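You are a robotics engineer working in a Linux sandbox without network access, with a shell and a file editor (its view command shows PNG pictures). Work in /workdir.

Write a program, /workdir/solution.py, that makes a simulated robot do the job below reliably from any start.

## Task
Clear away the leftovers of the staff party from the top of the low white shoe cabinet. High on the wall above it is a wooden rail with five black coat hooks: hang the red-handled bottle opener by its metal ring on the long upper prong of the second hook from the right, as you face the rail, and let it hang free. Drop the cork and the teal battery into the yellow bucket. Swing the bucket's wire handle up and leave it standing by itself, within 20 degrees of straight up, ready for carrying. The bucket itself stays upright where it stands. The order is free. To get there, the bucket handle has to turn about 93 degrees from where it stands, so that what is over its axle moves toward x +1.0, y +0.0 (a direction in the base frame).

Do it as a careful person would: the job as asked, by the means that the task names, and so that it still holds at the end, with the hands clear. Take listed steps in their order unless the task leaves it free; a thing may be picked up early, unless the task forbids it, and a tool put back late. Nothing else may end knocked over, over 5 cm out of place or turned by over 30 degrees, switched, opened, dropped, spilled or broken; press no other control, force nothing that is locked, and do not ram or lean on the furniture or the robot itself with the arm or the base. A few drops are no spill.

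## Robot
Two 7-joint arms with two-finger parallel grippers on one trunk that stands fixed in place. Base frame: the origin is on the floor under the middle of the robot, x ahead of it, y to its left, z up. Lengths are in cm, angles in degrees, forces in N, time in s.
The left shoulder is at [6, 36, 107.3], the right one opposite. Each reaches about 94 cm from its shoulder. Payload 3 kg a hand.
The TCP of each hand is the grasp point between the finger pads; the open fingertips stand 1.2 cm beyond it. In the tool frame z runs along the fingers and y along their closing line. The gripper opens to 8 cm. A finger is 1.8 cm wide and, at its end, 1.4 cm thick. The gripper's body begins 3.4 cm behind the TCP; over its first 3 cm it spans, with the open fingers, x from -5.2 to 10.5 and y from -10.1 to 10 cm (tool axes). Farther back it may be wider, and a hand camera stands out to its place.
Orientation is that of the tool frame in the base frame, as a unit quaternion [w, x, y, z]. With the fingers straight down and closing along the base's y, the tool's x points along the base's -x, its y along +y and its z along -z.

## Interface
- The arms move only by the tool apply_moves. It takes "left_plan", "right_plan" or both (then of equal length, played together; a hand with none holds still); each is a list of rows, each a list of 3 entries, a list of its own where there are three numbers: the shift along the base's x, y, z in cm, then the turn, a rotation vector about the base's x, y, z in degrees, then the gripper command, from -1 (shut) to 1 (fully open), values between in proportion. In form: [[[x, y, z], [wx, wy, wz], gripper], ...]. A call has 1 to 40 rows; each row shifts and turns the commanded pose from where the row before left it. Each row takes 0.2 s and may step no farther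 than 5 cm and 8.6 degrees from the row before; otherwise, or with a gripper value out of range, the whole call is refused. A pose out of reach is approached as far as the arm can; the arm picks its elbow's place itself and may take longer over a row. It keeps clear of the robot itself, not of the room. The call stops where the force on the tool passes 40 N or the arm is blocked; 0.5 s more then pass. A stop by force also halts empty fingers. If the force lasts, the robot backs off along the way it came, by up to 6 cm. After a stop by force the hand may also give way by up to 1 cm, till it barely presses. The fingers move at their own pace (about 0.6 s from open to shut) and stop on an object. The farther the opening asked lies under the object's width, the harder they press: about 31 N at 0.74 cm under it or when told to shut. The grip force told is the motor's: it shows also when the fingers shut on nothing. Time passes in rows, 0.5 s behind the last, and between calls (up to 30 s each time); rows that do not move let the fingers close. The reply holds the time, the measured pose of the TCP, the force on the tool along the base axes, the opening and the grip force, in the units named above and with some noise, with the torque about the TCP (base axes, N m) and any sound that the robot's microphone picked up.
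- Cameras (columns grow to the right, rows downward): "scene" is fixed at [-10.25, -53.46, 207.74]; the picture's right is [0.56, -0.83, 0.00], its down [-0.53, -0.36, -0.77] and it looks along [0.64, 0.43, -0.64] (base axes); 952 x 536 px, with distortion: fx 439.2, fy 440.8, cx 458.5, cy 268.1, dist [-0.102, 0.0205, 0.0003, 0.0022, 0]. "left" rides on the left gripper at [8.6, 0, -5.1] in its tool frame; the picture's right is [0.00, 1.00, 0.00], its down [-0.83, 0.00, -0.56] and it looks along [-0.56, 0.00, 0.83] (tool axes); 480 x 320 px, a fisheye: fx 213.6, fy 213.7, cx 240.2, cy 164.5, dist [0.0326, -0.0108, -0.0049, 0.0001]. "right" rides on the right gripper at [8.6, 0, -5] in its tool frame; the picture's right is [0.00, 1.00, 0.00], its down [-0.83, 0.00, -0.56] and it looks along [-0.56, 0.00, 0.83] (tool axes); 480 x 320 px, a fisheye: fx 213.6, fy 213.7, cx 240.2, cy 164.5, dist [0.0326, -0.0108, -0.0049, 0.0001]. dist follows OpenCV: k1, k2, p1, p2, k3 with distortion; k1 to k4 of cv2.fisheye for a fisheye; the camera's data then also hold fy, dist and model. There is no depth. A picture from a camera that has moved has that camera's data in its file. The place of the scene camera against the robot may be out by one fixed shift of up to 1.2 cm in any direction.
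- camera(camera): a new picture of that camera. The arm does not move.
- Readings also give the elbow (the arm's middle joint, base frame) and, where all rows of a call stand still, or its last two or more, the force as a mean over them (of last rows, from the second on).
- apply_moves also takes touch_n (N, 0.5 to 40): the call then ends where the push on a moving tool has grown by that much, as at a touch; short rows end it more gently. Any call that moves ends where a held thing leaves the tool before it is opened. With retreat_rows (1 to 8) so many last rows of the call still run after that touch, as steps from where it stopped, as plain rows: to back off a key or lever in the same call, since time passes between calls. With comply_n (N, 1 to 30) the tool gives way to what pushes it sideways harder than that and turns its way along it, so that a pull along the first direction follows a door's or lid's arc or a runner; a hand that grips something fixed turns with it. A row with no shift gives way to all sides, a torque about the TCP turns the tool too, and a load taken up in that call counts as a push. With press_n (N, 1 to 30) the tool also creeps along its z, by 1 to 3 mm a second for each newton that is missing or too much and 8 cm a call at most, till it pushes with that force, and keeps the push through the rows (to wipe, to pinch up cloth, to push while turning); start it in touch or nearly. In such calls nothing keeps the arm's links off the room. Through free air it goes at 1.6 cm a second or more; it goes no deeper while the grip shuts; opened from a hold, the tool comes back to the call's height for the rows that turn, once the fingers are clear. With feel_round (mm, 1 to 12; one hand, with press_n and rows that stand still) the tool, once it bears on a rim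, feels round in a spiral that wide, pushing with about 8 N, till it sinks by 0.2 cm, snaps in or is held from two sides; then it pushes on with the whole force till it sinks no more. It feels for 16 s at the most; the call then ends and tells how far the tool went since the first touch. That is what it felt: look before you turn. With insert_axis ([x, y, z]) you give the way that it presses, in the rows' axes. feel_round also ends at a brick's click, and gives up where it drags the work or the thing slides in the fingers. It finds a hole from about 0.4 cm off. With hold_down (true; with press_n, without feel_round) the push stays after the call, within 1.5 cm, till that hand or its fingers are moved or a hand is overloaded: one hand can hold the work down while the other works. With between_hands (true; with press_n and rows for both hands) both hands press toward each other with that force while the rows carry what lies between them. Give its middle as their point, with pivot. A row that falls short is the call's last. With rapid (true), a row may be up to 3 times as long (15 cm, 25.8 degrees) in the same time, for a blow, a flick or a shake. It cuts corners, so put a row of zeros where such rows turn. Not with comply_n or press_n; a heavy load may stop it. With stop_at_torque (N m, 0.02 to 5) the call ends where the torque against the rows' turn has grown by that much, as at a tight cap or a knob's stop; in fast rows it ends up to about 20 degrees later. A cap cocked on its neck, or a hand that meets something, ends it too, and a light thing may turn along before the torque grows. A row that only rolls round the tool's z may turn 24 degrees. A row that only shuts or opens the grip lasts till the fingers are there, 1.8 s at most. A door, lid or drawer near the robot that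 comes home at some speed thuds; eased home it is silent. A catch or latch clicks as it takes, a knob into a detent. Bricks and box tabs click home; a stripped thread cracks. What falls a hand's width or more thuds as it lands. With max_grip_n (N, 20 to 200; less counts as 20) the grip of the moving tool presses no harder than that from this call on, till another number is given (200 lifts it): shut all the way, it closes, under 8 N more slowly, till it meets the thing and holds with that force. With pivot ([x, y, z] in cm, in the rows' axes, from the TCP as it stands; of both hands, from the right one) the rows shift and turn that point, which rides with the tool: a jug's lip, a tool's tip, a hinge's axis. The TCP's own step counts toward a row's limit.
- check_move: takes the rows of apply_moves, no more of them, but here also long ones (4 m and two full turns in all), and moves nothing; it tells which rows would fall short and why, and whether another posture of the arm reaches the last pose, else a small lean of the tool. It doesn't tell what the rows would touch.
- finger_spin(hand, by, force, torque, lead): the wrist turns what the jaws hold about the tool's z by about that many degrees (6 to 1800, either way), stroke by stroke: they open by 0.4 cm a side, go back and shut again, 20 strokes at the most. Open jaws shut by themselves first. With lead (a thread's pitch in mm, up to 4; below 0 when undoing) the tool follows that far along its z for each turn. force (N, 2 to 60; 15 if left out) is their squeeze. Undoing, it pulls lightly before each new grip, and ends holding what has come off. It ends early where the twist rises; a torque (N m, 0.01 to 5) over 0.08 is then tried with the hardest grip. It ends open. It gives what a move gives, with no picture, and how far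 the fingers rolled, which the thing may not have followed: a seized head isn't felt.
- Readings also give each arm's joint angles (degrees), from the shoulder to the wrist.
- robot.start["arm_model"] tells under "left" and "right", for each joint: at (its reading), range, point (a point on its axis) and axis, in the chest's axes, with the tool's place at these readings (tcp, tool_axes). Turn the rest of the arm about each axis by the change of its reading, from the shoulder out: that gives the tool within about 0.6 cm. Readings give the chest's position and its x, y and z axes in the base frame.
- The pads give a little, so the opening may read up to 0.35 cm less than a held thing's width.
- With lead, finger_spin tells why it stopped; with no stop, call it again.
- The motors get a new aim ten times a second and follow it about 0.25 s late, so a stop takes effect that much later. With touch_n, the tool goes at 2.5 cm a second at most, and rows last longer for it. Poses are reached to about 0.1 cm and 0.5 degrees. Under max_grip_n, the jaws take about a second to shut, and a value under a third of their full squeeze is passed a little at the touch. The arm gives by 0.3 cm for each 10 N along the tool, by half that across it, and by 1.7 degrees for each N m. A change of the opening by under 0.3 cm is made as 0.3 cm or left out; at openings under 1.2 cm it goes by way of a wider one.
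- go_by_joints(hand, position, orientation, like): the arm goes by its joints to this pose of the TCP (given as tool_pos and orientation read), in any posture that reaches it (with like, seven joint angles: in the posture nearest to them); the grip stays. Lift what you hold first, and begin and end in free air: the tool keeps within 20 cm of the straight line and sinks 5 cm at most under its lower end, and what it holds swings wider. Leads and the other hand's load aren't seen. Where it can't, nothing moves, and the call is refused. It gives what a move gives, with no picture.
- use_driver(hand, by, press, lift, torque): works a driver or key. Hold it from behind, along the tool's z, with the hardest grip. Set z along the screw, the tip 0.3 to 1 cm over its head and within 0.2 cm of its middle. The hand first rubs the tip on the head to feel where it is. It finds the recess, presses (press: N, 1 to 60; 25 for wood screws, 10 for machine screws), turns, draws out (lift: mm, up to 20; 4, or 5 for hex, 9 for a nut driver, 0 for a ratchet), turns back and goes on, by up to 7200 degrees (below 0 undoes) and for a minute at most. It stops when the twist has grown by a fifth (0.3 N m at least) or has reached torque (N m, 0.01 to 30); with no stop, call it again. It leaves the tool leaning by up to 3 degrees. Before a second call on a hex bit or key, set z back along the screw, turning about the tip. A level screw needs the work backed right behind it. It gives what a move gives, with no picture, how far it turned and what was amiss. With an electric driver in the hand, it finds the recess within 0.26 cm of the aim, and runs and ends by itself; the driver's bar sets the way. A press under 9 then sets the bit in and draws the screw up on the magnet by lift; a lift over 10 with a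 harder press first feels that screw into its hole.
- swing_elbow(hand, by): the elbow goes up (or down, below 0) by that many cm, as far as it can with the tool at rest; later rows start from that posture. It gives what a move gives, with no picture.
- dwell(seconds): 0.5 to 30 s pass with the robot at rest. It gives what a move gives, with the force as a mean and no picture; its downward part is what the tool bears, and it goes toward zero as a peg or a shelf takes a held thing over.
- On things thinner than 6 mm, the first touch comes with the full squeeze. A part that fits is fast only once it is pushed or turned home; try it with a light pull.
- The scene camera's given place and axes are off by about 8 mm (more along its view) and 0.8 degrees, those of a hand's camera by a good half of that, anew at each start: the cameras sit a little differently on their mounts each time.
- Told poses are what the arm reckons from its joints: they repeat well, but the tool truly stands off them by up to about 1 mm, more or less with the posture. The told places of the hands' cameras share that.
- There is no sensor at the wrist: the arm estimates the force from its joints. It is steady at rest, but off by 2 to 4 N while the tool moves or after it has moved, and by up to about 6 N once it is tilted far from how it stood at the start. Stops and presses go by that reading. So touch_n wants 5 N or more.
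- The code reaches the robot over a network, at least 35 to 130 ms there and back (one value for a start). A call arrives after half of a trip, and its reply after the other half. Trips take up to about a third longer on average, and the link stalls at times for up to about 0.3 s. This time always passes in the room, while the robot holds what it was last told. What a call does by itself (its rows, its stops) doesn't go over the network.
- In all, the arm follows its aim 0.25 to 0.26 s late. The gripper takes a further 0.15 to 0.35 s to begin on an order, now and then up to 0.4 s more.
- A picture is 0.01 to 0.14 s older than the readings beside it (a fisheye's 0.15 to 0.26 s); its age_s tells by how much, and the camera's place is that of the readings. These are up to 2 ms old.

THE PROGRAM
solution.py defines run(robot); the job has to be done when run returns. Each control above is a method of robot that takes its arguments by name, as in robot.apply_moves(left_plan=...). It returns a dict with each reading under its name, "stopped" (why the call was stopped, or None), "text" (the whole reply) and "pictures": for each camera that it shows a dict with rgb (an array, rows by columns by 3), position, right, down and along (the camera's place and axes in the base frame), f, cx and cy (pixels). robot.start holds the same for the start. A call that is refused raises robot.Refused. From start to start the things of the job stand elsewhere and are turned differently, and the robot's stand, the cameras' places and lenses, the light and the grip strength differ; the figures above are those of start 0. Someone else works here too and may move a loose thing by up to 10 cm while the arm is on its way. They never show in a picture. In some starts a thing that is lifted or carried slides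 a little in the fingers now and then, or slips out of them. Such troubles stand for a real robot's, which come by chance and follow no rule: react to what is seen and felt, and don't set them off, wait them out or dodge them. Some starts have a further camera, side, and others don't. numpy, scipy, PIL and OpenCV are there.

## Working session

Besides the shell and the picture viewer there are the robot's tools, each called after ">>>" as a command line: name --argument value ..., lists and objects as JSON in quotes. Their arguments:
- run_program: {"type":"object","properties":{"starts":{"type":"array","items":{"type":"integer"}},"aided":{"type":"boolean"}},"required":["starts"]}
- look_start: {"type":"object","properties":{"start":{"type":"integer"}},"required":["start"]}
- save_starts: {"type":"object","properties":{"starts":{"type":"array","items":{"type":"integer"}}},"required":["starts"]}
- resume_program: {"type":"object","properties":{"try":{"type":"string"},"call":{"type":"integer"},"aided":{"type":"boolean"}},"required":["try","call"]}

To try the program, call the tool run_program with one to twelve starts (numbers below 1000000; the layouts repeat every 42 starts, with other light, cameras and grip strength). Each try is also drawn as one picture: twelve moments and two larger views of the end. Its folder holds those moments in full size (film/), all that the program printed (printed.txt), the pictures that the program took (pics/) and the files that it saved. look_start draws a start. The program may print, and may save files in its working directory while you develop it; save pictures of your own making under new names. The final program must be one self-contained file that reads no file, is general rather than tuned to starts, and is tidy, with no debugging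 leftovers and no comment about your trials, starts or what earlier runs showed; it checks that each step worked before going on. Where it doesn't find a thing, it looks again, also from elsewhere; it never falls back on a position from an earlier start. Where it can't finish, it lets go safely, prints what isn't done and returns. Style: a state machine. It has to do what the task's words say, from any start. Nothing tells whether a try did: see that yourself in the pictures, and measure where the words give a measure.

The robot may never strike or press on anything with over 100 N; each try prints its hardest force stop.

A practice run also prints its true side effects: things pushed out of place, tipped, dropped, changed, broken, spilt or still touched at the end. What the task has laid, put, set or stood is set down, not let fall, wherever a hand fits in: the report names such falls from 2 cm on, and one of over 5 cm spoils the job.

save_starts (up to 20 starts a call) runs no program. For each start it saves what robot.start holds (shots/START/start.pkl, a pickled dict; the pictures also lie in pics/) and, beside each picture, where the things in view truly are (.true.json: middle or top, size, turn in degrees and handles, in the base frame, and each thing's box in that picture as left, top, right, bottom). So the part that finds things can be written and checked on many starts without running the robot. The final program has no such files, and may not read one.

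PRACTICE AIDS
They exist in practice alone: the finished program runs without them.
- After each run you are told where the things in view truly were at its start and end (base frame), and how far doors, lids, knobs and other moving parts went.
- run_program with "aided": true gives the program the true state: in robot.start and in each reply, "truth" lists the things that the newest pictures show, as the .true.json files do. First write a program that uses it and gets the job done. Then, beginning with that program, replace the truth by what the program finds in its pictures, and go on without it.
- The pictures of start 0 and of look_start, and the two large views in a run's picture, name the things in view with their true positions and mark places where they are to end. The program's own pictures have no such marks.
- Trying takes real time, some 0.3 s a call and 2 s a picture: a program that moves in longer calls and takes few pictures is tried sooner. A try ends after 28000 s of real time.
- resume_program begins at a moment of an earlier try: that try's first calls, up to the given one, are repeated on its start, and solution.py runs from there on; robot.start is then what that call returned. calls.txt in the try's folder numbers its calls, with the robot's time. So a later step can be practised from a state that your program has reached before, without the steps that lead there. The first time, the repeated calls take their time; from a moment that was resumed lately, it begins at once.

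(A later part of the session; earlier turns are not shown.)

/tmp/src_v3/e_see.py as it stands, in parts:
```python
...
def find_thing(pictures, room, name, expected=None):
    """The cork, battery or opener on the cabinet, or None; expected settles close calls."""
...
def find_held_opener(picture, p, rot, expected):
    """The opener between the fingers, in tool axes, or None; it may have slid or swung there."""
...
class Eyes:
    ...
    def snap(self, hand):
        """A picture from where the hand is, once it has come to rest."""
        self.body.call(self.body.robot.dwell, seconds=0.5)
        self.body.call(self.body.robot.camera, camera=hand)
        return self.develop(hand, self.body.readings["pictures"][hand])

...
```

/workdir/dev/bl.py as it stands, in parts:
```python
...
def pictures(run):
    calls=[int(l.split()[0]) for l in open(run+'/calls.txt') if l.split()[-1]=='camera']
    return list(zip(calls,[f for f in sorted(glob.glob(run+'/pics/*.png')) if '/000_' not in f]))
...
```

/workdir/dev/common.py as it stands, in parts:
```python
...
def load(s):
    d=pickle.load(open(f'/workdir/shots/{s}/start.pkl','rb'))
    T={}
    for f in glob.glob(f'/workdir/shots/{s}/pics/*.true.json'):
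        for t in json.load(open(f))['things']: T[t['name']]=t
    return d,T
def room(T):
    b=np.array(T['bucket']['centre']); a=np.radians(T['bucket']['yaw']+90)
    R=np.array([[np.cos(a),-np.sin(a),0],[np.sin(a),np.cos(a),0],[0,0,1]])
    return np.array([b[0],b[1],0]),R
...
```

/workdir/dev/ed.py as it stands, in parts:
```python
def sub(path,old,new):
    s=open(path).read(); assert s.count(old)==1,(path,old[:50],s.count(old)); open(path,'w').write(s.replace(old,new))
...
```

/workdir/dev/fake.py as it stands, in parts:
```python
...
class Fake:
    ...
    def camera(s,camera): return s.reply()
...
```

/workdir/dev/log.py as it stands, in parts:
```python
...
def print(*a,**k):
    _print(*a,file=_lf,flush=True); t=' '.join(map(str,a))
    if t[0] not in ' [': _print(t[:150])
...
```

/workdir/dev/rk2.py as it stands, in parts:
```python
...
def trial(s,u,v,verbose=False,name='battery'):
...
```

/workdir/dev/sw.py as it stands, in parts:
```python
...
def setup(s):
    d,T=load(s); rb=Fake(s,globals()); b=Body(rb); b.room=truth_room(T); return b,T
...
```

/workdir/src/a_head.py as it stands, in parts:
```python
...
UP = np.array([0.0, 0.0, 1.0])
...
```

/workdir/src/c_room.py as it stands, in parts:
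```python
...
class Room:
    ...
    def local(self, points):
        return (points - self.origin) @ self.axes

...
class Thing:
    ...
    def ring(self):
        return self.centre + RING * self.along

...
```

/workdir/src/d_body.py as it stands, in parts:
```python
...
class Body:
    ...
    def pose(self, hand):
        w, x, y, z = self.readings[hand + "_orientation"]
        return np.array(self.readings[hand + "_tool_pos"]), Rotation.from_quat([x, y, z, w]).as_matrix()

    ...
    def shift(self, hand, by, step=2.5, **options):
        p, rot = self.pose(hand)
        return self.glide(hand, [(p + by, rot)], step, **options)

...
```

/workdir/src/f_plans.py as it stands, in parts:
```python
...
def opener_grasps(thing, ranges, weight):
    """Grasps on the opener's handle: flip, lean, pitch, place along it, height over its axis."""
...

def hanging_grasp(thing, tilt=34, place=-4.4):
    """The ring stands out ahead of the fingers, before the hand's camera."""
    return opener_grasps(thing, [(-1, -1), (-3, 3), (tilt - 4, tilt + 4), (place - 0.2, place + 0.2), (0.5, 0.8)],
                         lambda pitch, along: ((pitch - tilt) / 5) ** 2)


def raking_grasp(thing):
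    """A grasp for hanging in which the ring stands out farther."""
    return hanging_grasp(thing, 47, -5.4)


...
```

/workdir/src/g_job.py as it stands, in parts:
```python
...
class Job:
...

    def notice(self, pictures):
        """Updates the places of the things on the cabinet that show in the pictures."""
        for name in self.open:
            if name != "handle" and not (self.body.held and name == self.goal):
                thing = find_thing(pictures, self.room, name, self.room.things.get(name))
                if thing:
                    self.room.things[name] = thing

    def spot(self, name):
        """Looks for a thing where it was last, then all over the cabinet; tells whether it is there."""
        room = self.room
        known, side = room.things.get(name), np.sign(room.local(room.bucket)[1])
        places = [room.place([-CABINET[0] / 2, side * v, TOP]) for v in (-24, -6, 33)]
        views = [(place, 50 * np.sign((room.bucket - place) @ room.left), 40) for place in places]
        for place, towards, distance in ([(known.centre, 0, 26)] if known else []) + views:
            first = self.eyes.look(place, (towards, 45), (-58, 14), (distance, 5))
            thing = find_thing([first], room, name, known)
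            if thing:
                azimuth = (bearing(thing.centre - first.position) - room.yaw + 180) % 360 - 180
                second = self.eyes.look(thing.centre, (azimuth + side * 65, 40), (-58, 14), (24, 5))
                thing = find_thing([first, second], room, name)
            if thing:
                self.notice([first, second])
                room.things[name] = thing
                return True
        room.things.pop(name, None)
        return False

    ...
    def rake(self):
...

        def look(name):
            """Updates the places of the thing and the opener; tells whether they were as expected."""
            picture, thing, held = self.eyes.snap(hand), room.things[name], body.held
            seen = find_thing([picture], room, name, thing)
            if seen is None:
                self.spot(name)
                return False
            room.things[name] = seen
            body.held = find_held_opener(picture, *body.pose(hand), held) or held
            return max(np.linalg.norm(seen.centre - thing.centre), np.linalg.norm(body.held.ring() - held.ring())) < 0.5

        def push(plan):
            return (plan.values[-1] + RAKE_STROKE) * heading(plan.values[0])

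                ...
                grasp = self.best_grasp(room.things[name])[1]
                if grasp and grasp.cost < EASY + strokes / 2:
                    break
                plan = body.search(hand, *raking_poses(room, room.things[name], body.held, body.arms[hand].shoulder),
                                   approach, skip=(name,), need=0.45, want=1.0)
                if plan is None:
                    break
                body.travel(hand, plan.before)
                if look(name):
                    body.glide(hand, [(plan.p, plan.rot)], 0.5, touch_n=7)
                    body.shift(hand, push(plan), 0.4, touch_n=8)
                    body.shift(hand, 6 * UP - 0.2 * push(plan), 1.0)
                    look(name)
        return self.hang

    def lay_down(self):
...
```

View /workdir/runs/019_start40/film.png

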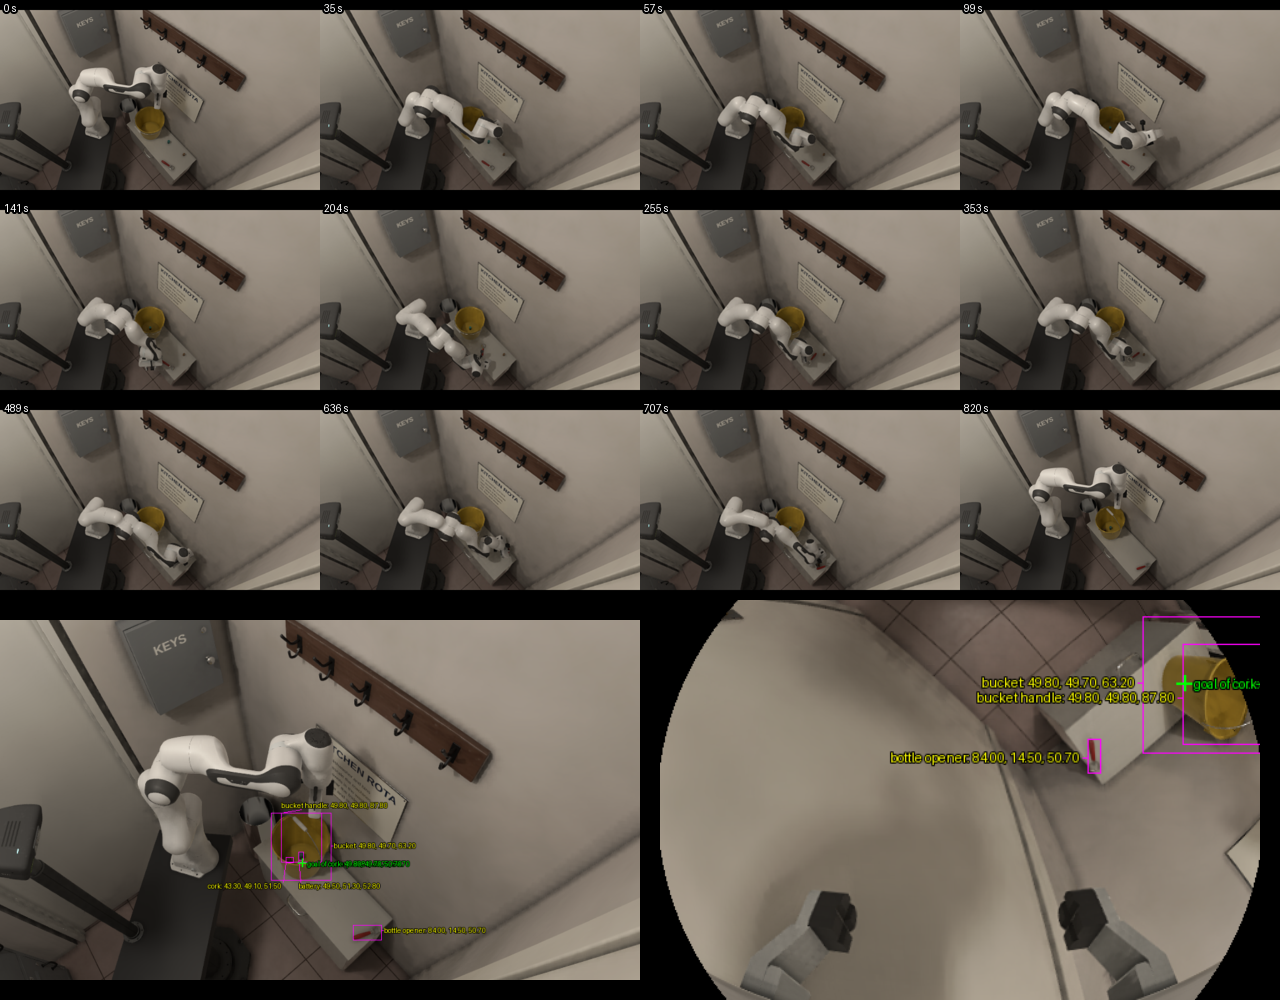

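```bash
cd /workdir; sed -n 228,275p runs/019_start40/log.txt | cut -c1-170; sed -n 130,146p runs/019_start40/calls.txt | cut -c1-200; ls runs/019_start40/pics | wc -l; cat dev/pic.sh; cat dev/rk2.py; grep -l "rake opener" runs/*/log.txt; grep -c "left the tool; the commanded pose is now" runs/01[5-9]*/log.txt | grep -v ":0"
```

```text
      see opener 1 [84.22 14.48 50.83] [ 0.92  0.39 -0.07]
      see opener 2 [84.19 14.36 50.83] [ 0.92  0.39 -0.07]
      see opener 2 [84.19 14.36 50.83] [ 0.92  0.39 -0.07]
      see cork 2 [79.79 15.77 51.75] [0. 0. 1.]
[402|685s|cpu 81] reach opener left
      plan opener_grasps left None
      plan opener_grasps left None
      plan opener_grasps right None
[402|685s|cpu 81] drag opener left
      plan dragging_poses left None
      plan dragging_poses right None
[402|685s|cpu 82] put_off opener left
[402|685s|cpu 82] locate cork left
      see cork 1 [79.52 15.83 51.75] [0. 0. 1.]
      see cork 2 [79.66 15.8  51.75] [0. 0. 1.]
      see cork 2 [79.66 15.8  51.75] [0. 0. 1.]
      see opener 2 [84.18 14.29 50.83] [ 0.92  0.38 -0.07]
[410|696s|cpu 84] reach cork left
      plan cylinder_grasps left ('9.0', [127.3, 0.6, -35.1, 0.4, 0.8], [11, 98, 8, 42, 51, 20, -90])
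      plan cylinder_grasps right None
      see cork 1 [79.52 16.17 51.75] [0. 0. 1.]
[414|702s|cpu 85] grasp cork left
      grip 1.96
[418|710s|cpu 85] drop cork left
      plan dropping_places left ('0.9', [157.5, -6.5, 6.6, -165.4, 1.3, 4.0], [-15, 31, -2, 138, 5, 21, -45])
      bucket 1 [49.18 49.72 50.  ]
[427|728s|cpu 86] check_bucket cork left
      bucket 1 [49.38 49.82 50.  ]
[430|732s|cpu 86] locate opener left
      see opener 1 [84.14 14.34 50.83] [ 0.92  0.39 -0.07]
      see opener 2 [84.18 14.34 50.83] [ 0.92  0.39 -0.07]
      see opener 2 [84.18 14.34 50.83] [ 0.92  0.39 -0.07]
[440|749s|cpu 88] reach opener left
      plan opener_grasps left None
      plan opener_grasps left None
      plan opener_grasps right None
[440|749s|cpu 88] drag opener left
      plan dragging_poses left None
      plan dragging_poses right None
[440|749s|cpu 89] put_off opener left
[440|749s|cpu 89] locate opener left
      see opener 1 [84.16 14.26 50.83] [ 0.92  0.39 -0.07]
      see opener 2 [84.2  14.29 50.83] [ 0.92  0.39 -0.07]
      see opener 2 [84.2  14.29 50.83] [ 0.92  0.39 -0.07]
[448|760s|cpu 91] reach opener left
      plan opener_grasps left None
      plan opener_grasps left None
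      plan opener_grasps right None
130 222.0 s camera
131 223.0 s apply_moves
132 226.5 s apply_moves
133 228.6 s apply_moves
134 230.5 s apply_moves
135 232.8 s go_by_joints
136 234.9 s go_by_joints
137 237.1 s go_by_joints
138 238.2 s dwell
139 238.4 s camera
140 240.9 s go_by_joints
141 242.9 s go_by_joints
142 244.1 s dwell
143 244.2 s camera
144 248.2 s go_by_joints
145 250.8 s dwell
146 252.7 s apply_moves
166
#!/bin/bash
# pic.sh run call -> the picture of the last camera call at or before that call
n=$(awk -v c=$2 '$1<=c && $4=="camera"{k++} END{print k}' runs/$1/calls.txt)
ls runs/$1/pics/*.png | grep -v /000_ | sed -n ${n}p
import sys; sys.path.insert(0,'dev')
from map import *
def pushed(room,thing,held,plan,by):
    wire,_,radii=opener_wire(); o=held.moved(plan.p,plan.rot); W=o.centre+wire@o.axes.T; n=int(np.linalg.norm(by)/0.1); zmax=0
    t=Thing(thing.name,thing.centre.copy(),thing.axes); way=unit(by)
    for k in range(n):
        W=W+by/n
        for _ in range(5):
            B=t.balls(); d=B[None,:,:3]-W[:,None]; pen=radii+B[:,3]-np.linalg.norm(d,axis=2); i,j=np.unravel_index(pen.argmax(),pen.shape)
            if pen[i,j]<0.01: break
            nrm=unit(d[i,j]*[1,1,0]); ang=(bearing(nrm)-bearing(way)+180)%360-180; zmax=max(zmax,W[i,2]-TOP)
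            t.centre=t.centre+min(pen[i,j],0.1)*heading(bearing(nrm)-np.clip(ang,-12,12))
            l=room.local(t.centre); l[0]=min(l[0],0.4-1.3); t.centre=room.place(l)
            r=(t.centre-room.bucket)*[1,1,0]; t.centre=t.centre+unit(r)*max(0,12.1-np.linalg.norm(r))
    return t,zmax
def trial(s,u,v,verbose=False,name='battery'):
    b,T=setup(s); room=b.room; t=resting(name,True,room.place([u,v,0])); room.things={name:t}
    tip=room.place([-8,-14,170]); hand=min(HANDS,key=lambda h:np.linalg.norm(b.arms[h].shoulder-tip)); b.hand=hand
    o=resting('opener',False,[0,0,0]); make,lo,hi=raking_grasp(o); p,R,_=make((lo+hi)[None]/2); b.held=o.seen_from(p[0],R[0]); b.readings[hand+'_width']=2.1
    log=[]
    def push(plan): return (plan.values[-1] + RAKE_STROKE) * heading(plan.values[0])
    def approach(plan):
        if b.back_off(plan, push(plan), skip=(name,)) is None: return None
        return b.back_off(plan, 6 * UP, skip=(name,))
    for k in range(8):
        g=b.search(hand,*cylinder_grasps(t),approach=lambda p:way_in(b,p,name,4.6),opening=4.6,skip=(name,'load')) if k else None
        if g and g.cost<EASY+k/2: return 'ok %.1f'%g.cost,log
        plan=b.search(hand,*raking_poses(room,t,b.held,b.arms[hand].shoulder),approach,skip=(name,),need=0.45,want=1.0)
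        if plan is None: return ('ok* %.1f'%g.cost if g else 'FAIL'),log
        t,z=pushed(room,t,b.held,plan,push(plan)); room.things[name]=t
        log.append('%.0f%s>%s'%(plan.cost,plan.values.round(1).tolist() if verbose else '',room.local(t.centre)[:2].round(1).tolist())+(' z%.1f'%z if z>2 else ''))
    return 'LONG',log
if __name__=='__main__':
    M={**pickle.load(open('/tmp/map0.pkl','rb')),**pickle.load(open('/tmp/map1.pkl','rb'))}
    cells=[k for k in sorted(M) if M[k] is None]; cells=[cells[i] for i in np.random.default_rng(0).permutation(len(cells))][:int(sys.argv[2])]
    for k in cells[int(sys.argv[1])::2]:
        t0=time.time(); r,log=trial(*k); print(k,r,' '.join(log),'%.0fs'%(time.time()-t0),flush=True)
runs/013_start22/log.txt
runs/013_start36/log.txt
runs/013_start4/log.txt
runs/013_start40/log.txt
runs/013_start5/log.txt
runs/013_start7/log.txt
runs/014_start10/log.txt
runs/014_start12/log.txt
runs/014_start13/log.txt
runs/014_start14/log.txt
runs/014_start15/log.txt
runs/014_start16/log.txt
runs/014_start17/log.txt
runs/014_start18/log.txt
runs/014_start19/log.txt
runs/014_start36/log.txt
runs/014_start8/log.txt
runs/014_start9/log.txt
runs/017_start11/log.txt
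runs/017_start2/log.txt
runs/017_start20/log.txt
runs/017_start21/log.txt
runs/017_start23/log.txt
runs/017_start24/log.txt
runs/017_start25/log.txt
runs/017_start3/log.txt
runs/017_start36/log.txt
runs/017_start6/log.txt
runs/018_start24/log.txt
runs/018_start26/log.txt
runs/018_start27/log.txt
runs/018_start28/log.txt
runs/018_start29/log.txt
runs/018_start30/log.txt
runs/018_start31/log.txt
runs/018_start32/log.txt
runs/018_start33/log.txt
runs/018_start34/log.txt
runs/018_start35/log.txt
runs/018_start37/log.txt
runs/019_start27/log.txt
runs/019_start30/log.txt
runs/019_start36/log.txt
runs/019_start38/log.txt
runs/019_start39/log.txt
runs/019_start4/log.txt
runs/019_start40/log.txt
runs/019_start41/log.txt
runs/017_start6/log.txt:1
runs/018_start26/log.txt:1
runs/018_start27/log.txt:1
runs/018_start28/log.txt:1
runs/018_start30/log.txt:1
runs/019_start30/log.txt:1
runs/019_start40/log.txt:5
```

```bash
cd /workdir; for c in 139 143 196 199 251; do dev/pic.sh 019_start40 $c; done > /tmp/l; cat /tmp/l; python3 - <<'E'
from PIL import Image
fs=open('/tmp/l').read().split()
im=Image.new('RGB',(1440,640))
for i,f in enumerate(fs): im.paste(Image.open(f).convert('RGB').resize((480,320)),(480*(i%3),320*(i//3)))
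im.save('/tmp/m.png')
E
grep -h "left the tool; the commanded pose is now" -B6 runs/01[5-9]*/log.txt | grep -v "^--" | grep "^\[\|^[a-z]" | cut -c1-100
```

```text
runs/019_start40/pics/169_left.png
runs/019_start40/pics/174_left.png
runs/019_start40/pics/231_left.png
runs/019_start40/pics/236_left.png
runs/019_start40/pics/291_left.png
[132|204s|cpu 30] reach opener left
[136|210s|cpu 30] grasp opener left
grasp: stopped in row 5 (left hand): the held thing left the tool; the commanded pose is now the mea
[98|153s|cpu 21] grasp opener right
[102|161s|cpu 21] lay_down opener right
lay_down: stopped (right hand): the held thing left the tool; the commanded pose is now the measured
[82|127s|cpu 21] grasp opener left
grasp: stopped in row 6 (left hand): the held thing left the tool; the commanded pose is now the mea
[74|115s|cpu 15] grasp cork right
grasp: stopped in row 6 (right hand): the held thing left the tool; the commanded pose is now the me
[18|24s|cpu 7] grasp battery right
[22|32s|cpu 7] drop battery right
drop: stopped (right hand): the held thing left the tool; the commanded pose is now the measured one
[116|174s|cpu 25] grasp opener right
[120|182s|cpu 25] rake opener right
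[120|182s|cpu 25] hang opener right
hang: stopped (right hand): the held thing left the tool; the commanded pose is now the measured one
[109|187s|cpu 28] reach opener left
[113|194s|cpu 29] grasp opener left
grasp: stopped in row 6 (left hand): the held thing left the tool; the commanded pose is now the mea
rake: stopped (left hand): the held thing left the tool; the commanded pose is now the measured one
[190|329s|cpu 45] rake opener left
rake: stopped (left hand): the held thing left the tool; the commanded pose is now the measured one
rake: stopped (left hand): the held thing left the tool; the commanded pose is now the measured one
[385|655s|cpu 78] hang opener left
hang: stopped (left hand): the held thing left the tool; the commanded pose is now the measured one
```

View /tmp/m.png

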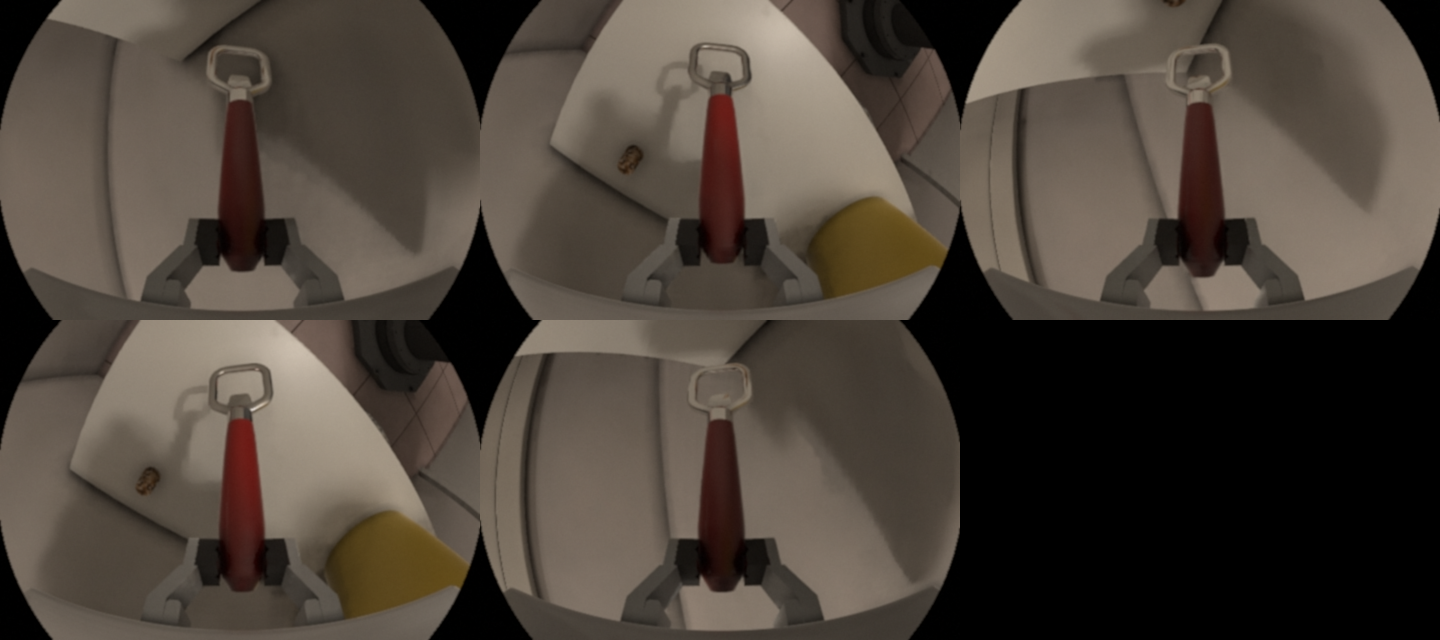

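```bash
cd /workdir; export OMP_NUM_THREADS=1 OPENBLAS_NUM_THREADS=1
cat > dev/rk3.py <<'E'
import sys; sys.path.insert(0,'dev')
import rk2
from rk2 import *
tilt,place=float(sys.argv[1]),float(sys.argv[2])
rk2.raking_grasp=lambda t: hanging_grasp(t,tilt,place)
M={**pickle.load(open('/tmp/map0.pkl','rb')),**pickle.load(open('/tmp/map1.pkl','rb'))}
cells=[k for k in sorted(M) if M[k] is None]; cells=[cells[i] for i in np.random.default_rng(0).permutation(len(cells))][:40]
extra=[]
for s,n in((36,'battery'),(40,'cork')):
    b,T=setup(s); l=b.room.local(np.array(T[n]['centre'])); extra.append((s,round(l[0],1),round(l[1],1)))
out=[]
for k in extra+cells:
    r,log=trial(*k); out.append('%s:%s/%d'%(k,r.split()[0],len(log)))
print(tilt,place,sum('ok' in o for o in out),'of',len(out),out[:2],[o for o in out if 'ok' not in o])
E
ls /tmp/map0.pkl; (timeout 550 python3 dev/rk3.py 47 -5.4 & timeout 550 python3 dev/rk3.py 47 -4.4; wait)
```

```text
/tmp/map0.pkl
47.0 -4.4 31 of 42 ['(36, np.float64(-1.5), np.float64(-2.9)):ok/6', '(40, np.float64(-6.3), np.float64(-26.1)):ok/1'] ['(16, -3, 6):FAIL/0', '(7, -1.6, 2):FAIL/1', '(20, -1.6, 10):FAIL/0', '(20, -1.6, -26):LONG/8', '(7, -1.6, -2):LONG/8', '(13, -26, -34):FAIL/0', '(3, -1.6, 6):FAIL/0', '(20, -1.6, -2):LONG/8', '(16, -1.6, 6):FAIL/0', '(13, -1.6, 6):FAIL/0', '(2, -1.6, 2):FAIL/0']
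47.0 -5.4 34 of 42 ['(36, np.float64(-1.5), np.float64(-2.9)):ok/5', '(40, np.float64(-6.3), np.float64(-26.1)):ok/1'] ['(16, -3, 6):FAIL/0', '(7, -1.6, 2):LONG/8', '(20, -1.6, 10):FAIL/0', '(13, -26, -34):FAIL/0', '(3, -1.6, 6):FAIL/0', '(16, -1.6, 6):FAIL/0', '(13, -1.6, 6):FAIL/0', '(2, -1.6, 2):FAIL/0']
```

```bash
cd /workdir; export OMP_NUM_THREADS=1 OPENBLAS_NUM_THREADS=1; cat dev/ed.py; python3 - <<'E'
import sys; sys.path.insert(0,'dev')
from ed import *
sub('src/f_plans.py','''def hanging_grasp(thing, tilt=34, place=-4.4):
    """The ring stands out ahead of the fingers, before the hand's camera."""
    return opener_grasps(thing, [(-1, -1), (-3, 3), (tilt - 4, tilt + 4), (place - 0.2, place + 0.2), (0.5, 0.8)],
''','''def hanging_grasp(thing, tilt=34):
    """On the handle's thickest part; the ring stands out ahead of the fingers, before the hand's camera."""
    return opener_grasps(thing, [(-1, -1), (-3, 3), (tilt - 4, tilt + 4), (-4.6, -4.2), (0.5, 0.8)],
''')
sub('src/f_plans.py','return hanging_grasp(thing, 47, -5.4)','return hanging_grasp(thing, 47)')
sub('src/g_job.py','''    def notice(self, pictures):
        """Updates the places of the things on the cabinet that show in the pictures."""
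        for name in self.open:
            if name != "handle" and not (self.body.held and name == self.goal):
                thing = find_thing(pictures, self.room, name, self.room.things.get(name))
                if thing:
                    self.room.things[name] = thing
''','''    def notice(self, pictures, least=0.0):
        """Updates the things on the cabinet that show in the pictures, if they are off by at least so much."""
        for name in self.open:
            if name != "handle" and not (self.body.held and name == self.goal):
                known = self.room.things.get(name)
                thing = find_thing(pictures, self.room, name, known)
                if thing and not (known and np.linalg.norm(thing.centre - known.centre) < least):
                    self.room.things[name] = thing
''')
sub('src/g_job.py','self.notice([first, second])','self.notice([first, second], 1.2)')
sub('src/g_job.py','''        def look(name):
            """Updates the places of the thing and the opener; tells whether they were as expected."""
            picture, thing, held = self.eyes.snap(hand), room.things[name], body.held
            seen = find_thing([picture], room, name, thing)
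            if seen is None:
                self.spot(name)
                return False
            room.things[name] = seen
            body.held = find_held_opener(picture, *body.pose(hand), held) or held
            return max(np.linalg.norm(seen.centre - thing.centre), np.linalg.norm(body.held.ring() - held.ring())) < 0.5
''','''        def look(name):
            """Updates the places of thing and ring; gives whether the thing shows and how far either was off."""
            picture, thing, held = self.eyes.snap(hand), room.things[name], body.held
            seen = find_thing([picture], room, name, thing)
            room.things[name] = seen or thing
            body.held = find_held_opener(picture, *body.pose(hand), held) or held
            offs = [room.things[name].centre - thing.centre, body.held.ring() - held.ring()]
            return seen is not None, np.linalg.norm(offs, axis=1).max()
''')
sub('src/g_job.py','''                if look(name):
''','''                if look(name)[1] < 0.5:
''')
sub('src/g_job.py','''                    body.shift(hand, 6 * UP - 0.2 * push(plan), 1.0)
                    look(name)
''','''                    body.shift(hand, 6 * UP - 0.2 * push(plan), 1.0)
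                    if not look(name)[0]:
                        self.spot(name)
''')
E
dev/mk.sh log; timeout 500 python3 dev/sim.py 36 40 2>&1 | tail
```

```text
def sub(path,old,new):
    s=open(path).read(); assert s.count(old)==1,(path,old[:50],s.count(old)); open(path,'w').write(s.replace(old,new))
def subdef(path,start,end,new):
    s=open(path).read(); assert s.count(start)==1,(start,s.count(start)); i=s.index(start); j=s.index(end,i+1); open(path,'w').write(s[:i]+new+s[j:])
36 ok 28s cylinR:- cylinL:- PUT_OFF cylinR:1.0 droppR:1.7 openeR:- openeR:5.8 openeL:- LAY_DOWN layinR:3.1 openeR:3.5 cylinR:- rakinR:4.4 [-1.5 -7.9] cylinR:- rakinR:3.8 [ -2.1 -12.9] cylinR:- rakinR:3.3 [ -2.7 -17.9] cylinR:4.4 threaR:1.4 cylinR:4.4 cylinL:- droppR:2.0 swingR:0.5
40 ok 22s cylinL:0.9 droppL:0.9 cylinL:- cylinR:- PUT_OFF openeL:5.9 cylinL:- rakinL:1.9 [ -9.9 -22.5] cylinL:2.5 threaL:1.6 cylinL:2.6 cylinR:- droppL:0.9 swingL:1.0
```

>>> run_program --starts '[40,36,82,78,124,120]'

```text
start 40: the program ran to its end; ended at 336 s after 193 calls; force stops 0; side effects: none; picture: runs/020_start40/film.png
truly, at the start (base frame, cm): bottle opener middle [69.3, 15.1, 51.2], turned -28.0 degrees; fourth coat hooks hook top [76.7, 35.7, 166.8], turned -45.0 degrees; battery middle [69.1, 37.7, 52.4], turned 80.0 degrees; bucket middle [49.5, 49.5, 63.2], turned -45.0 degrees; cork middle [84.5, 26.2, 51.7], turned -95.0 degrees; bucket handle middle [40.1, 40.1, 73.8], turned to 93.0 degrees (shut 93.0, open -93.0)
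truly, at the end (base frame, cm): bottle opener middle [74.8, 34.4, 161.2], turned 58.0 degrees; fourth coat hooks hook top [76.7, 35.7, 166.8], turned -45.0 degrees; battery middle [55.0, 48.6, 51.7], turned 68.0 degrees; bucket middle [49.8, 49.8, 63.2], turned -45.0 degrees; cork middle [53.5, 43.0, 52.1], turned 41.0 degrees; bucket handle middle [49.8, 49.7, 87.8], turned to 0.2 degrees (shut 93.0, open -93.0)
truly, parts that move: bucket handle turns from 93 (shut) to -93 (open) degrees: 93 at the start, 0.2 to 93 on the way, 0.2 at the end; shoe cabinet flap turns from 0 (shut) to 90 (open) degrees: -0 at the start, -0 to -0 on the way, -0 at the end
END cpu 42 put_off

start 36: the program ran to its end; ended at 407 s after 243 calls; force stops 0; side effects: none; picture: runs/020_start36/film.png
truly, at the start (base frame, cm): bottle opener middle [71.6, -6.3, 51.2], turned -148.0 degrees; fourth coat hooks hook top [74.5, -4.0, 166.8], turned -90.0 degrees; battery middle [78.1, 6.9, 52.4], turned 11.0 degrees; bucket middle [65.0, 25.0, 63.2], turned -90.0 degrees; cork middle [58.4, -5.1, 51.7], turned -171.0 degrees; bucket handle middle [51.7, 25.0, 73.8], turned to 93.0 degrees (shut 93.0, open -93.0)
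truly, at the end (base frame, cm): bottle opener middle [71.7, -3.9, 161.3], turned 2.0 degrees; fourth coat hooks hook top [74.5, -4.0, 166.8], turned -90.0 degrees; battery middle [61.1, 18.7, 51.7], turned -169.0 degrees; bucket middle [65.5, 25.0, 63.2], turned -90.0 degrees; cork middle [64.1, 30.6, 51.5], turned -113.0 degrees; bucket handle middle [65.2, 25.0, 87.8], turned to 1.3 degrees (shut 93.0, open -93.0)
truly, parts that move: bucket handle turns from 93 (shut) to -93 (open) degrees: 93 at the start, 1.3 to 93 on the way, 1.3 at the end; shoe cabinet flap turns from 0 (shut) to 90 (open) degrees: -0 at the start, -0 to -0 on the way, -0 at the end
END cpu 55 put_off lay_down

start 82: the program ran to its end; ended at 380 s after 238 calls; force stops 0; side effects: none; picture: runs/020_start82/film.png
truly, at the start (base frame, cm): bottle opener middle [69.3, 15.1, 51.2], turned -28.0 degrees; fourth coat hooks hook top [76.7, 35.7, 166.8], turned -45.0 degrees; battery middle [69.1, 37.7, 52.4], turned 80.0 degrees; bucket middle [49.5, 49.5, 63.2], turned -45.0 degrees; cork middle [84.5, 26.2, 51.7], turned -95.0 degrees; bucket handle middle [40.1, 40.1, 73.8], turned to 93.0 degrees (shut 93.0, open -93.0)
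truly, at the end (base frame, cm): bottle opener middle [75.1, 33.7, 161.0], turned 25.0 degrees; fourth coat hooks hook top [76.7, 35.7, 166.8], turned -45.0 degrees; battery middle [46.7, 54.3, 52.8], turned -102.0 degrees; bucket middle [50.0, 49.5, 63.2], turned -45.0 degrees; cork middle [88.2, 17.1, 51.7], turned 66.0 degrees; bucket handle middle [50.0, 49.4, 87.8], turned to 0.0 degrees (shut 93.0, open -93.0)
truly, parts that move: bucket handle turns from 93 (shut) to -93 (open) degrees: 93 at the start, 0 to 93 on the way, 0 at the end; shoe cabinet flap turns from 0 (shut) to 90 (open) degrees: -0 at the start, -0 to -0 on the way, -0 at the end
grasp: stopped in row 6 (left hand): the held thing left the tool; the commanded pose is now the measured one
grasp: stopped in row 6 (left hand): the held thing left the tool; the commanded pose is now the measured one
rake: stopped (left hand): the held thing left the tool; the commanded pose is now the measured one
Not done: the cork is not in the bucket.
END cpu 59 put_off put_off put_off put_off put_off

start 78: the program ran to its end; ended at 510 s after 296 calls; force stops 0; side effects: none; picture: runs/020_start78/film.png
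truly, at the start (base frame, cm): bottle opener middle [71.6, -6.3, 51.2], turned -148.0 degrees; fourth coat hooks hook top [74.5, -4.0, 166.8], turned -90.0 degrees; battery middle [78.1, 6.9, 52.4], turned 11.0 degrees; bucket middle [65.0, 25.0, 63.2], turned -90.0 degrees; cork middle [58.4, -5.1, 51.7], turned -171.0 degrees; bucket handle middle [51.7, 25.0, 73.8], turned to 93.0 degrees (shut 93.0, open -93.0)
truly, at the end (base frame, cm): bottle opener middle [71.9, -4.6, 161.2], turned 5.0 degrees; fourth coat hooks hook top [74.5, -4.0, 166.8], turned -90.0 degrees; battery middle [65.4, 26.2, 51.7], turned 42.0 degrees; bucket middle [65.3, 25.0, 63.2], turned -90.0 degrees; cork middle [69.8, 28.7, 51.5], turned -48.0 degrees; bucket handle middle [65.2, 25.0, 87.8], turned to 0.5 degrees (shut 93.0, open -93.0)
truly, parts that move: bucket handle turns from 93 (shut) to -93 (open) degrees: 93 at the start, 0.5 to 93 on the way, 0.5 at the end; shoe cabinet flap turns from 0 (shut) to 90 (open) degrees: -0 at the start, -0 to -0 on the way, -0 at the end
rake: stopped (right hand): the held thing left the tool; the commanded pose is now the measured one
rake: no clear way for the right arm
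END cpu 78 put_off lay_down lay_down

start 124: the program ran to its end; ended at 310 s after 185 calls; force stops 0; side effects: none; picture: runs/020_start124/film.png
truly, at the start (base frame, cm): bottle opener middle [69.3, 15.1, 51.2], turned -28.0 degrees; battery middle [69.1, 37.7, 52.4], turned 80.0 degrees; bucket middle [49.5, 49.5, 63.2], turned -45.0 degrees; cork middle [84.5, 26.2, 51.7], turned -95.0 degrees; bucket handle middle [40.1, 40.1, 73.8], turned to 93.0 degrees (shut 93.0, open -93.0)
truly, at the end (base frame, cm): bottle opener middle [75.6, 33.3, 161.1], turned 54.0 degrees; bucket middle [49.9, 49.9, 63.2], turned -45.0 degrees; cork middle [44.8, 48.7, 51.5], turned -76.0 degrees; bucket handle middle [49.7, 49.6, 87.8], turned to 1.4 degrees (shut 93.0, open -93.0)
truly, parts that move: bucket handle turns from 93 (shut) to -93 (open) degrees: 93 at the start, 1.4 to 93 on the way, 1.4 at the end; shoe cabinet flap turns from 0 (shut) to 90 (open) degrees: -0 at the start, -0 to -0 on the way, -0 at the end
END cpu 37 put_off

start 120: the program ran to its end; ended at 565 s after 327 calls; force stops 0; side effects: none; picture: runs/020_start120/film.png
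truly, at the start (base frame, cm): bottle opener middle [71.6, -6.3, 51.2], turned -148.0 degrees; fourth coat hooks hook top [74.5, -4.0, 166.8], turned -90.0 degrees; battery middle [78.1, 6.9, 52.4], turned 11.0 degrees; bucket middle [65.0, 25.0, 63.2], turned -90.0 degrees; cork middle [58.4, -5.1, 51.7], turned -171.0 degrees; bucket handle middle [51.7, 25.0, 73.8], turned to 93.0 degrees (shut 93.0, open -93.0)
truly, at the end (base frame, cm): bottle opener middle [71.7, -3.6, 161.2], turned -4.0 degrees; fourth coat hooks hook top [74.5, -4.0, 166.8], turned -90.0 degrees; battery middle [78.1, 6.9, 52.4], turned 11.0 degrees; bucket middle [65.6, 25.0, 63.2], turned -90.0 degrees; cork middle [66.9, 25.6, 51.5], turned -55.0 degrees; bucket handle middle [65.1, 25.0, 87.8], turned to 2.3 degrees (shut 93.0, open -93.0)
truly, parts that move: bucket handle turns from 93 (shut) to -93 (open) degrees: 93 at the start, 2.3 to 93 on the way, 2.3 at the end; shoe cabinet flap turns from 0 (shut) to 90 (open) degrees: -0 at the start, -0 to -0 on the way, -0 at the end
drop: stopped (right hand): the held thing left the tool; the commanded pose is now the measured one
Not done: the battery is not in the bucket.
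END cpu 78 put_off put_off lay_down lay_down put_off put_off put_off put_off
```

```bash
cd /workdir; cut -c1-150 runs/020_start82/log.txt | grep -v "bucket 1\|bucket 2" | uniq | sed -n 24,135p
```

```text
[36|54s|cpu 9] locate battery left
      see battery 1 [62.65 39.13 51.3 ] [-0.21  0.98  0.  ]
      see battery 2 [62.5  39.02 51.3 ] [-0.24  0.97  0.  ]
      see cork 2 [84.42 26.11 51.75] [0. 0. 1.]
      see opener None (2)
[43|64s|cpu 11] reach battery left
      plan cylinder_grasps left ('3.7', [-92.0, -0.0, 46.3, 1.1, 0.4], [25, 84, -20, 76, -24, 49, -38])
      plan cylinder_grasps right None
      plan cylinder_grasps left None
      plan cylinder_grasps right None
      see battery 1 [62.46 39.02 51.3 ] [-0.2   0.98  0.  ]
[46|68s|cpu 13] grasp battery left
      grip 2.5
      stop: stopped in row 6 (left hand): the held thing left the tool; the comman [63.61 34.07 56.37] [ 2.1  0.5 -1.4]
grasp: stopped in row 6 (left hand): the held thing left the tool; the commanded pose is now the measured one
[50|76s|cpu 13] recover battery left
[52|80s|cpu 13] locate battery left
      see battery 1 [65.07 35.35 51.3 ] [-0.24  0.97  0.  ]
      see battery 2 [65.   35.27 51.3 ] [-0.23  0.97  0.  ]
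      see cork 2 [85.   26.22 51.2 ] [0.98 0.2  0.  ]
      see opener None (2)
[60|90s|cpu 15] reach battery left
      plan cylinder_grasps left ('3.1', [-32.0, -0.0, 15.6, 1.1, 0.5], [39, 88, -35, 84, 50, 33, -91])
      plan cylinder_grasps right None
      plan cylinder_grasps left ('4.8', [-180.0, 0.3, 12.0, 1.1, 0.4], [36, 91, -42, 77, 71, 55, -18])
      plan cylinder_grasps right None
      see battery 1 [64.96 35.26 51.3 ] [-0.26  0.97  0.  ]
[64|96s|cpu 16] grasp battery left
      grip 2.5
[68|103s|cpu 16] drop battery left
      plan dropping_places left ('0.8', [125.2, 7.4, 1.6, 29.0, 0.9, 3.8], [-9, 32, -8, 143, -5, -1, -66])
[78|123s|cpu 18] check_bucket battery left
[81|127s|cpu 19] locate cork left
      see cork 1 [84.33 26.31 51.75] [0. 0. 1.]
      see cork 2 [84.3  26.17 51.75] [0. 0. 1.]
      see opener 2 [69.23 15.25 50.83] [ 0.88 -0.47 -0.07]
[92|146s|cpu 22] reach cork left
      plan cylinder_grasps left None
      plan cylinder_grasps right None
[92|146s|cpu 22] put_off cork left
[92|146s|cpu 22] find_hook opener left
      tip [ -8.15 -14.26 170.09] [ 74.45  33.65 170.09] left
[111|174s|cpu 27] locate opener left
      see opener 1 [69.37 15.23 50.83] [ 0.88 -0.47 -0.07]
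      see opener 2 [69.22 15.3  50.83] [ 0.88 -0.47 -0.07]
      see cork None (2)
[118|184s|cpu 29] reach opener left
      plan opener_grasps left ('5.9', [-1.0, 0.7, 46.5, -4.6, 0.6], [16, 78, 1, 83, 161, 28, 8])
      see opener 1 [69.06 15.23 50.83] [ 0.88 -0.48 -0.07]
[126|196s|cpu 31] grasp opener left
      grip 2.18
[130|204s|cpu 31] rake opener left
      plan cylinder_grasps left None
      plan raking_poses left ('1.5', [171.4, -78.0, 84.4, -81.9, 1.3, 0.9], [16, 91, -15, 52, -5, 0, 21])
      see cork 1 [84.46 26.18 51.75] [0. 0. 1.]
      held [ 5.79 -0.03  8.65] was [5.85 0.07 8.07] None
      plan cylinder_grasps left None
      plan raking_poses left ('0.8', [-180.0, -155.8, 81.5, -162.0, 0.2, 1.1], [20, 91, -20, 60, 3, -11, 23])
      see cork 1 [84.71 26.29 51.2 ] [ 1.   -0.04  0.  ]
      held [ 5.5  -0.    8.68] was [ 5.79 -0.03  8.65] None
      plan cylinder_grasps left None
      plan raking_poses left ('1.0', [170.5, -107.4, 73.7, -101.7, 1.1, 1.4], [13, 91, -10, 51, -17, 0, 7])
      see cork 1 [84.39 26.22 51.75] [0. 0. 1.]
      held [ 5.57 -0.13  8.33] was [ 5.5  -0.    8.68] None
      plan cylinder_grasps left None
      plan raking_poses left ('1.0', [170.2, -110.1, 74.0, -102.8, 1.0, 1.1], [19, 90, -19, 57, -10, -6, 14])
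      see cork 1 [84.57 26.12 51.2 ] [1.   0.03 0.  ]
      held [ 5.44 -0.1   8.74] was [ 5.57 -0.13  8.33] None
      plan cylinder_grasps left None
      plan raking_poses left ('0.7', [-180.0, 180.0, 45.9, 3.2, 0.1, 1.3], [10, 82, -2, 60, -13, 30, -169])
      stop: stopped (left hand): the held thing left the tool; the commanded pose  [74.55 24.22 65.8 ] [ 1.5 -0.5 -0.6]
rake: stopped (left hand): the held thing left the tool; the commanded pose is now the measured one
[147|232s|cpu 41] recover opener left
[149|236s|cpu 41] locate opener left
      see opener 1 [79.33 27.48 50.83] [ 0.9   0.43 -0.07]
      see opener 2 [79.01 26.88 50.83] [ 0.91  0.4  -0.07]
      see cork 2 [87.94 16.96 51.75] [0. 0. 1.]
[158|249s|cpu 42] reach opener left
      plan opener_grasps left ('6.3', [-1.0, -2.8, 47.3, -4.6, 0.7], [33, 95, -34, 62, -78, 9, -39])
      see opener 1 [79.   26.97 50.83] [ 0.92  0.39 -0.07]
[162|256s|cpu 44] grasp opener left
      grip 2.18
[166|264s|cpu 44] rake opener left
      plan cylinder_grasps left None
      plan raking_poses left None
[166|264s|cpu 45] hang opener left
      plan threading_poses left ('1.5', [-0.4, 49.7, 0.2], [30, 7, -14, 70, -94, 62, -101])
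      held [5.64 0.19 8.24] was [5.59 0.19 8.24] None
      stop: stopped in row 6 (left hand): the force on the tool changed by as much [ 70.51  29.92 159.85] [2.2 1.5 2.1]
[179|286s|cpu 46] check_hook opener left
[183|291s|cpu 47] locate cork left
      see cork 1 [87.79 17.07 51.75] [0. 0. 1.]
      see cork 2 [87.85 16.99 51.75] [0. 0. 1.]
[192|302s|cpu 49] reach cork left
      plan cylinder_grasps left None
      plan cylinder_grasps right None
[192|302s|cpu 49] put_off cork left
[192|302s|cpu 49] locate cork left
      see cork 1 [87.82 17.06 51.75] [0. 0. 1.]
      see cork 2 [87.87 16.99 51.75] [0. 0. 1.]
[198|309s|cpu 51] reach cork left
      plan cylinder_grasps left None
      plan cylinder_grasps right None
[198|309s|cpu 51] put_off cork left
[198|309s|cpu 51] locate cork left
      see cork 1 [87.79 17.06 51.75] [0. 0. 1.]
      see cork 2 [87.85 16.97 51.75] [0. 0. 1.]
[204|316s|cpu 52] reach cork left
      plan cylinder_grasps left None
      plan cylinder_grasps right None
[204|316s|cpu 52] put_off cork left
[204|316s|cpu 52] locate cork left
```

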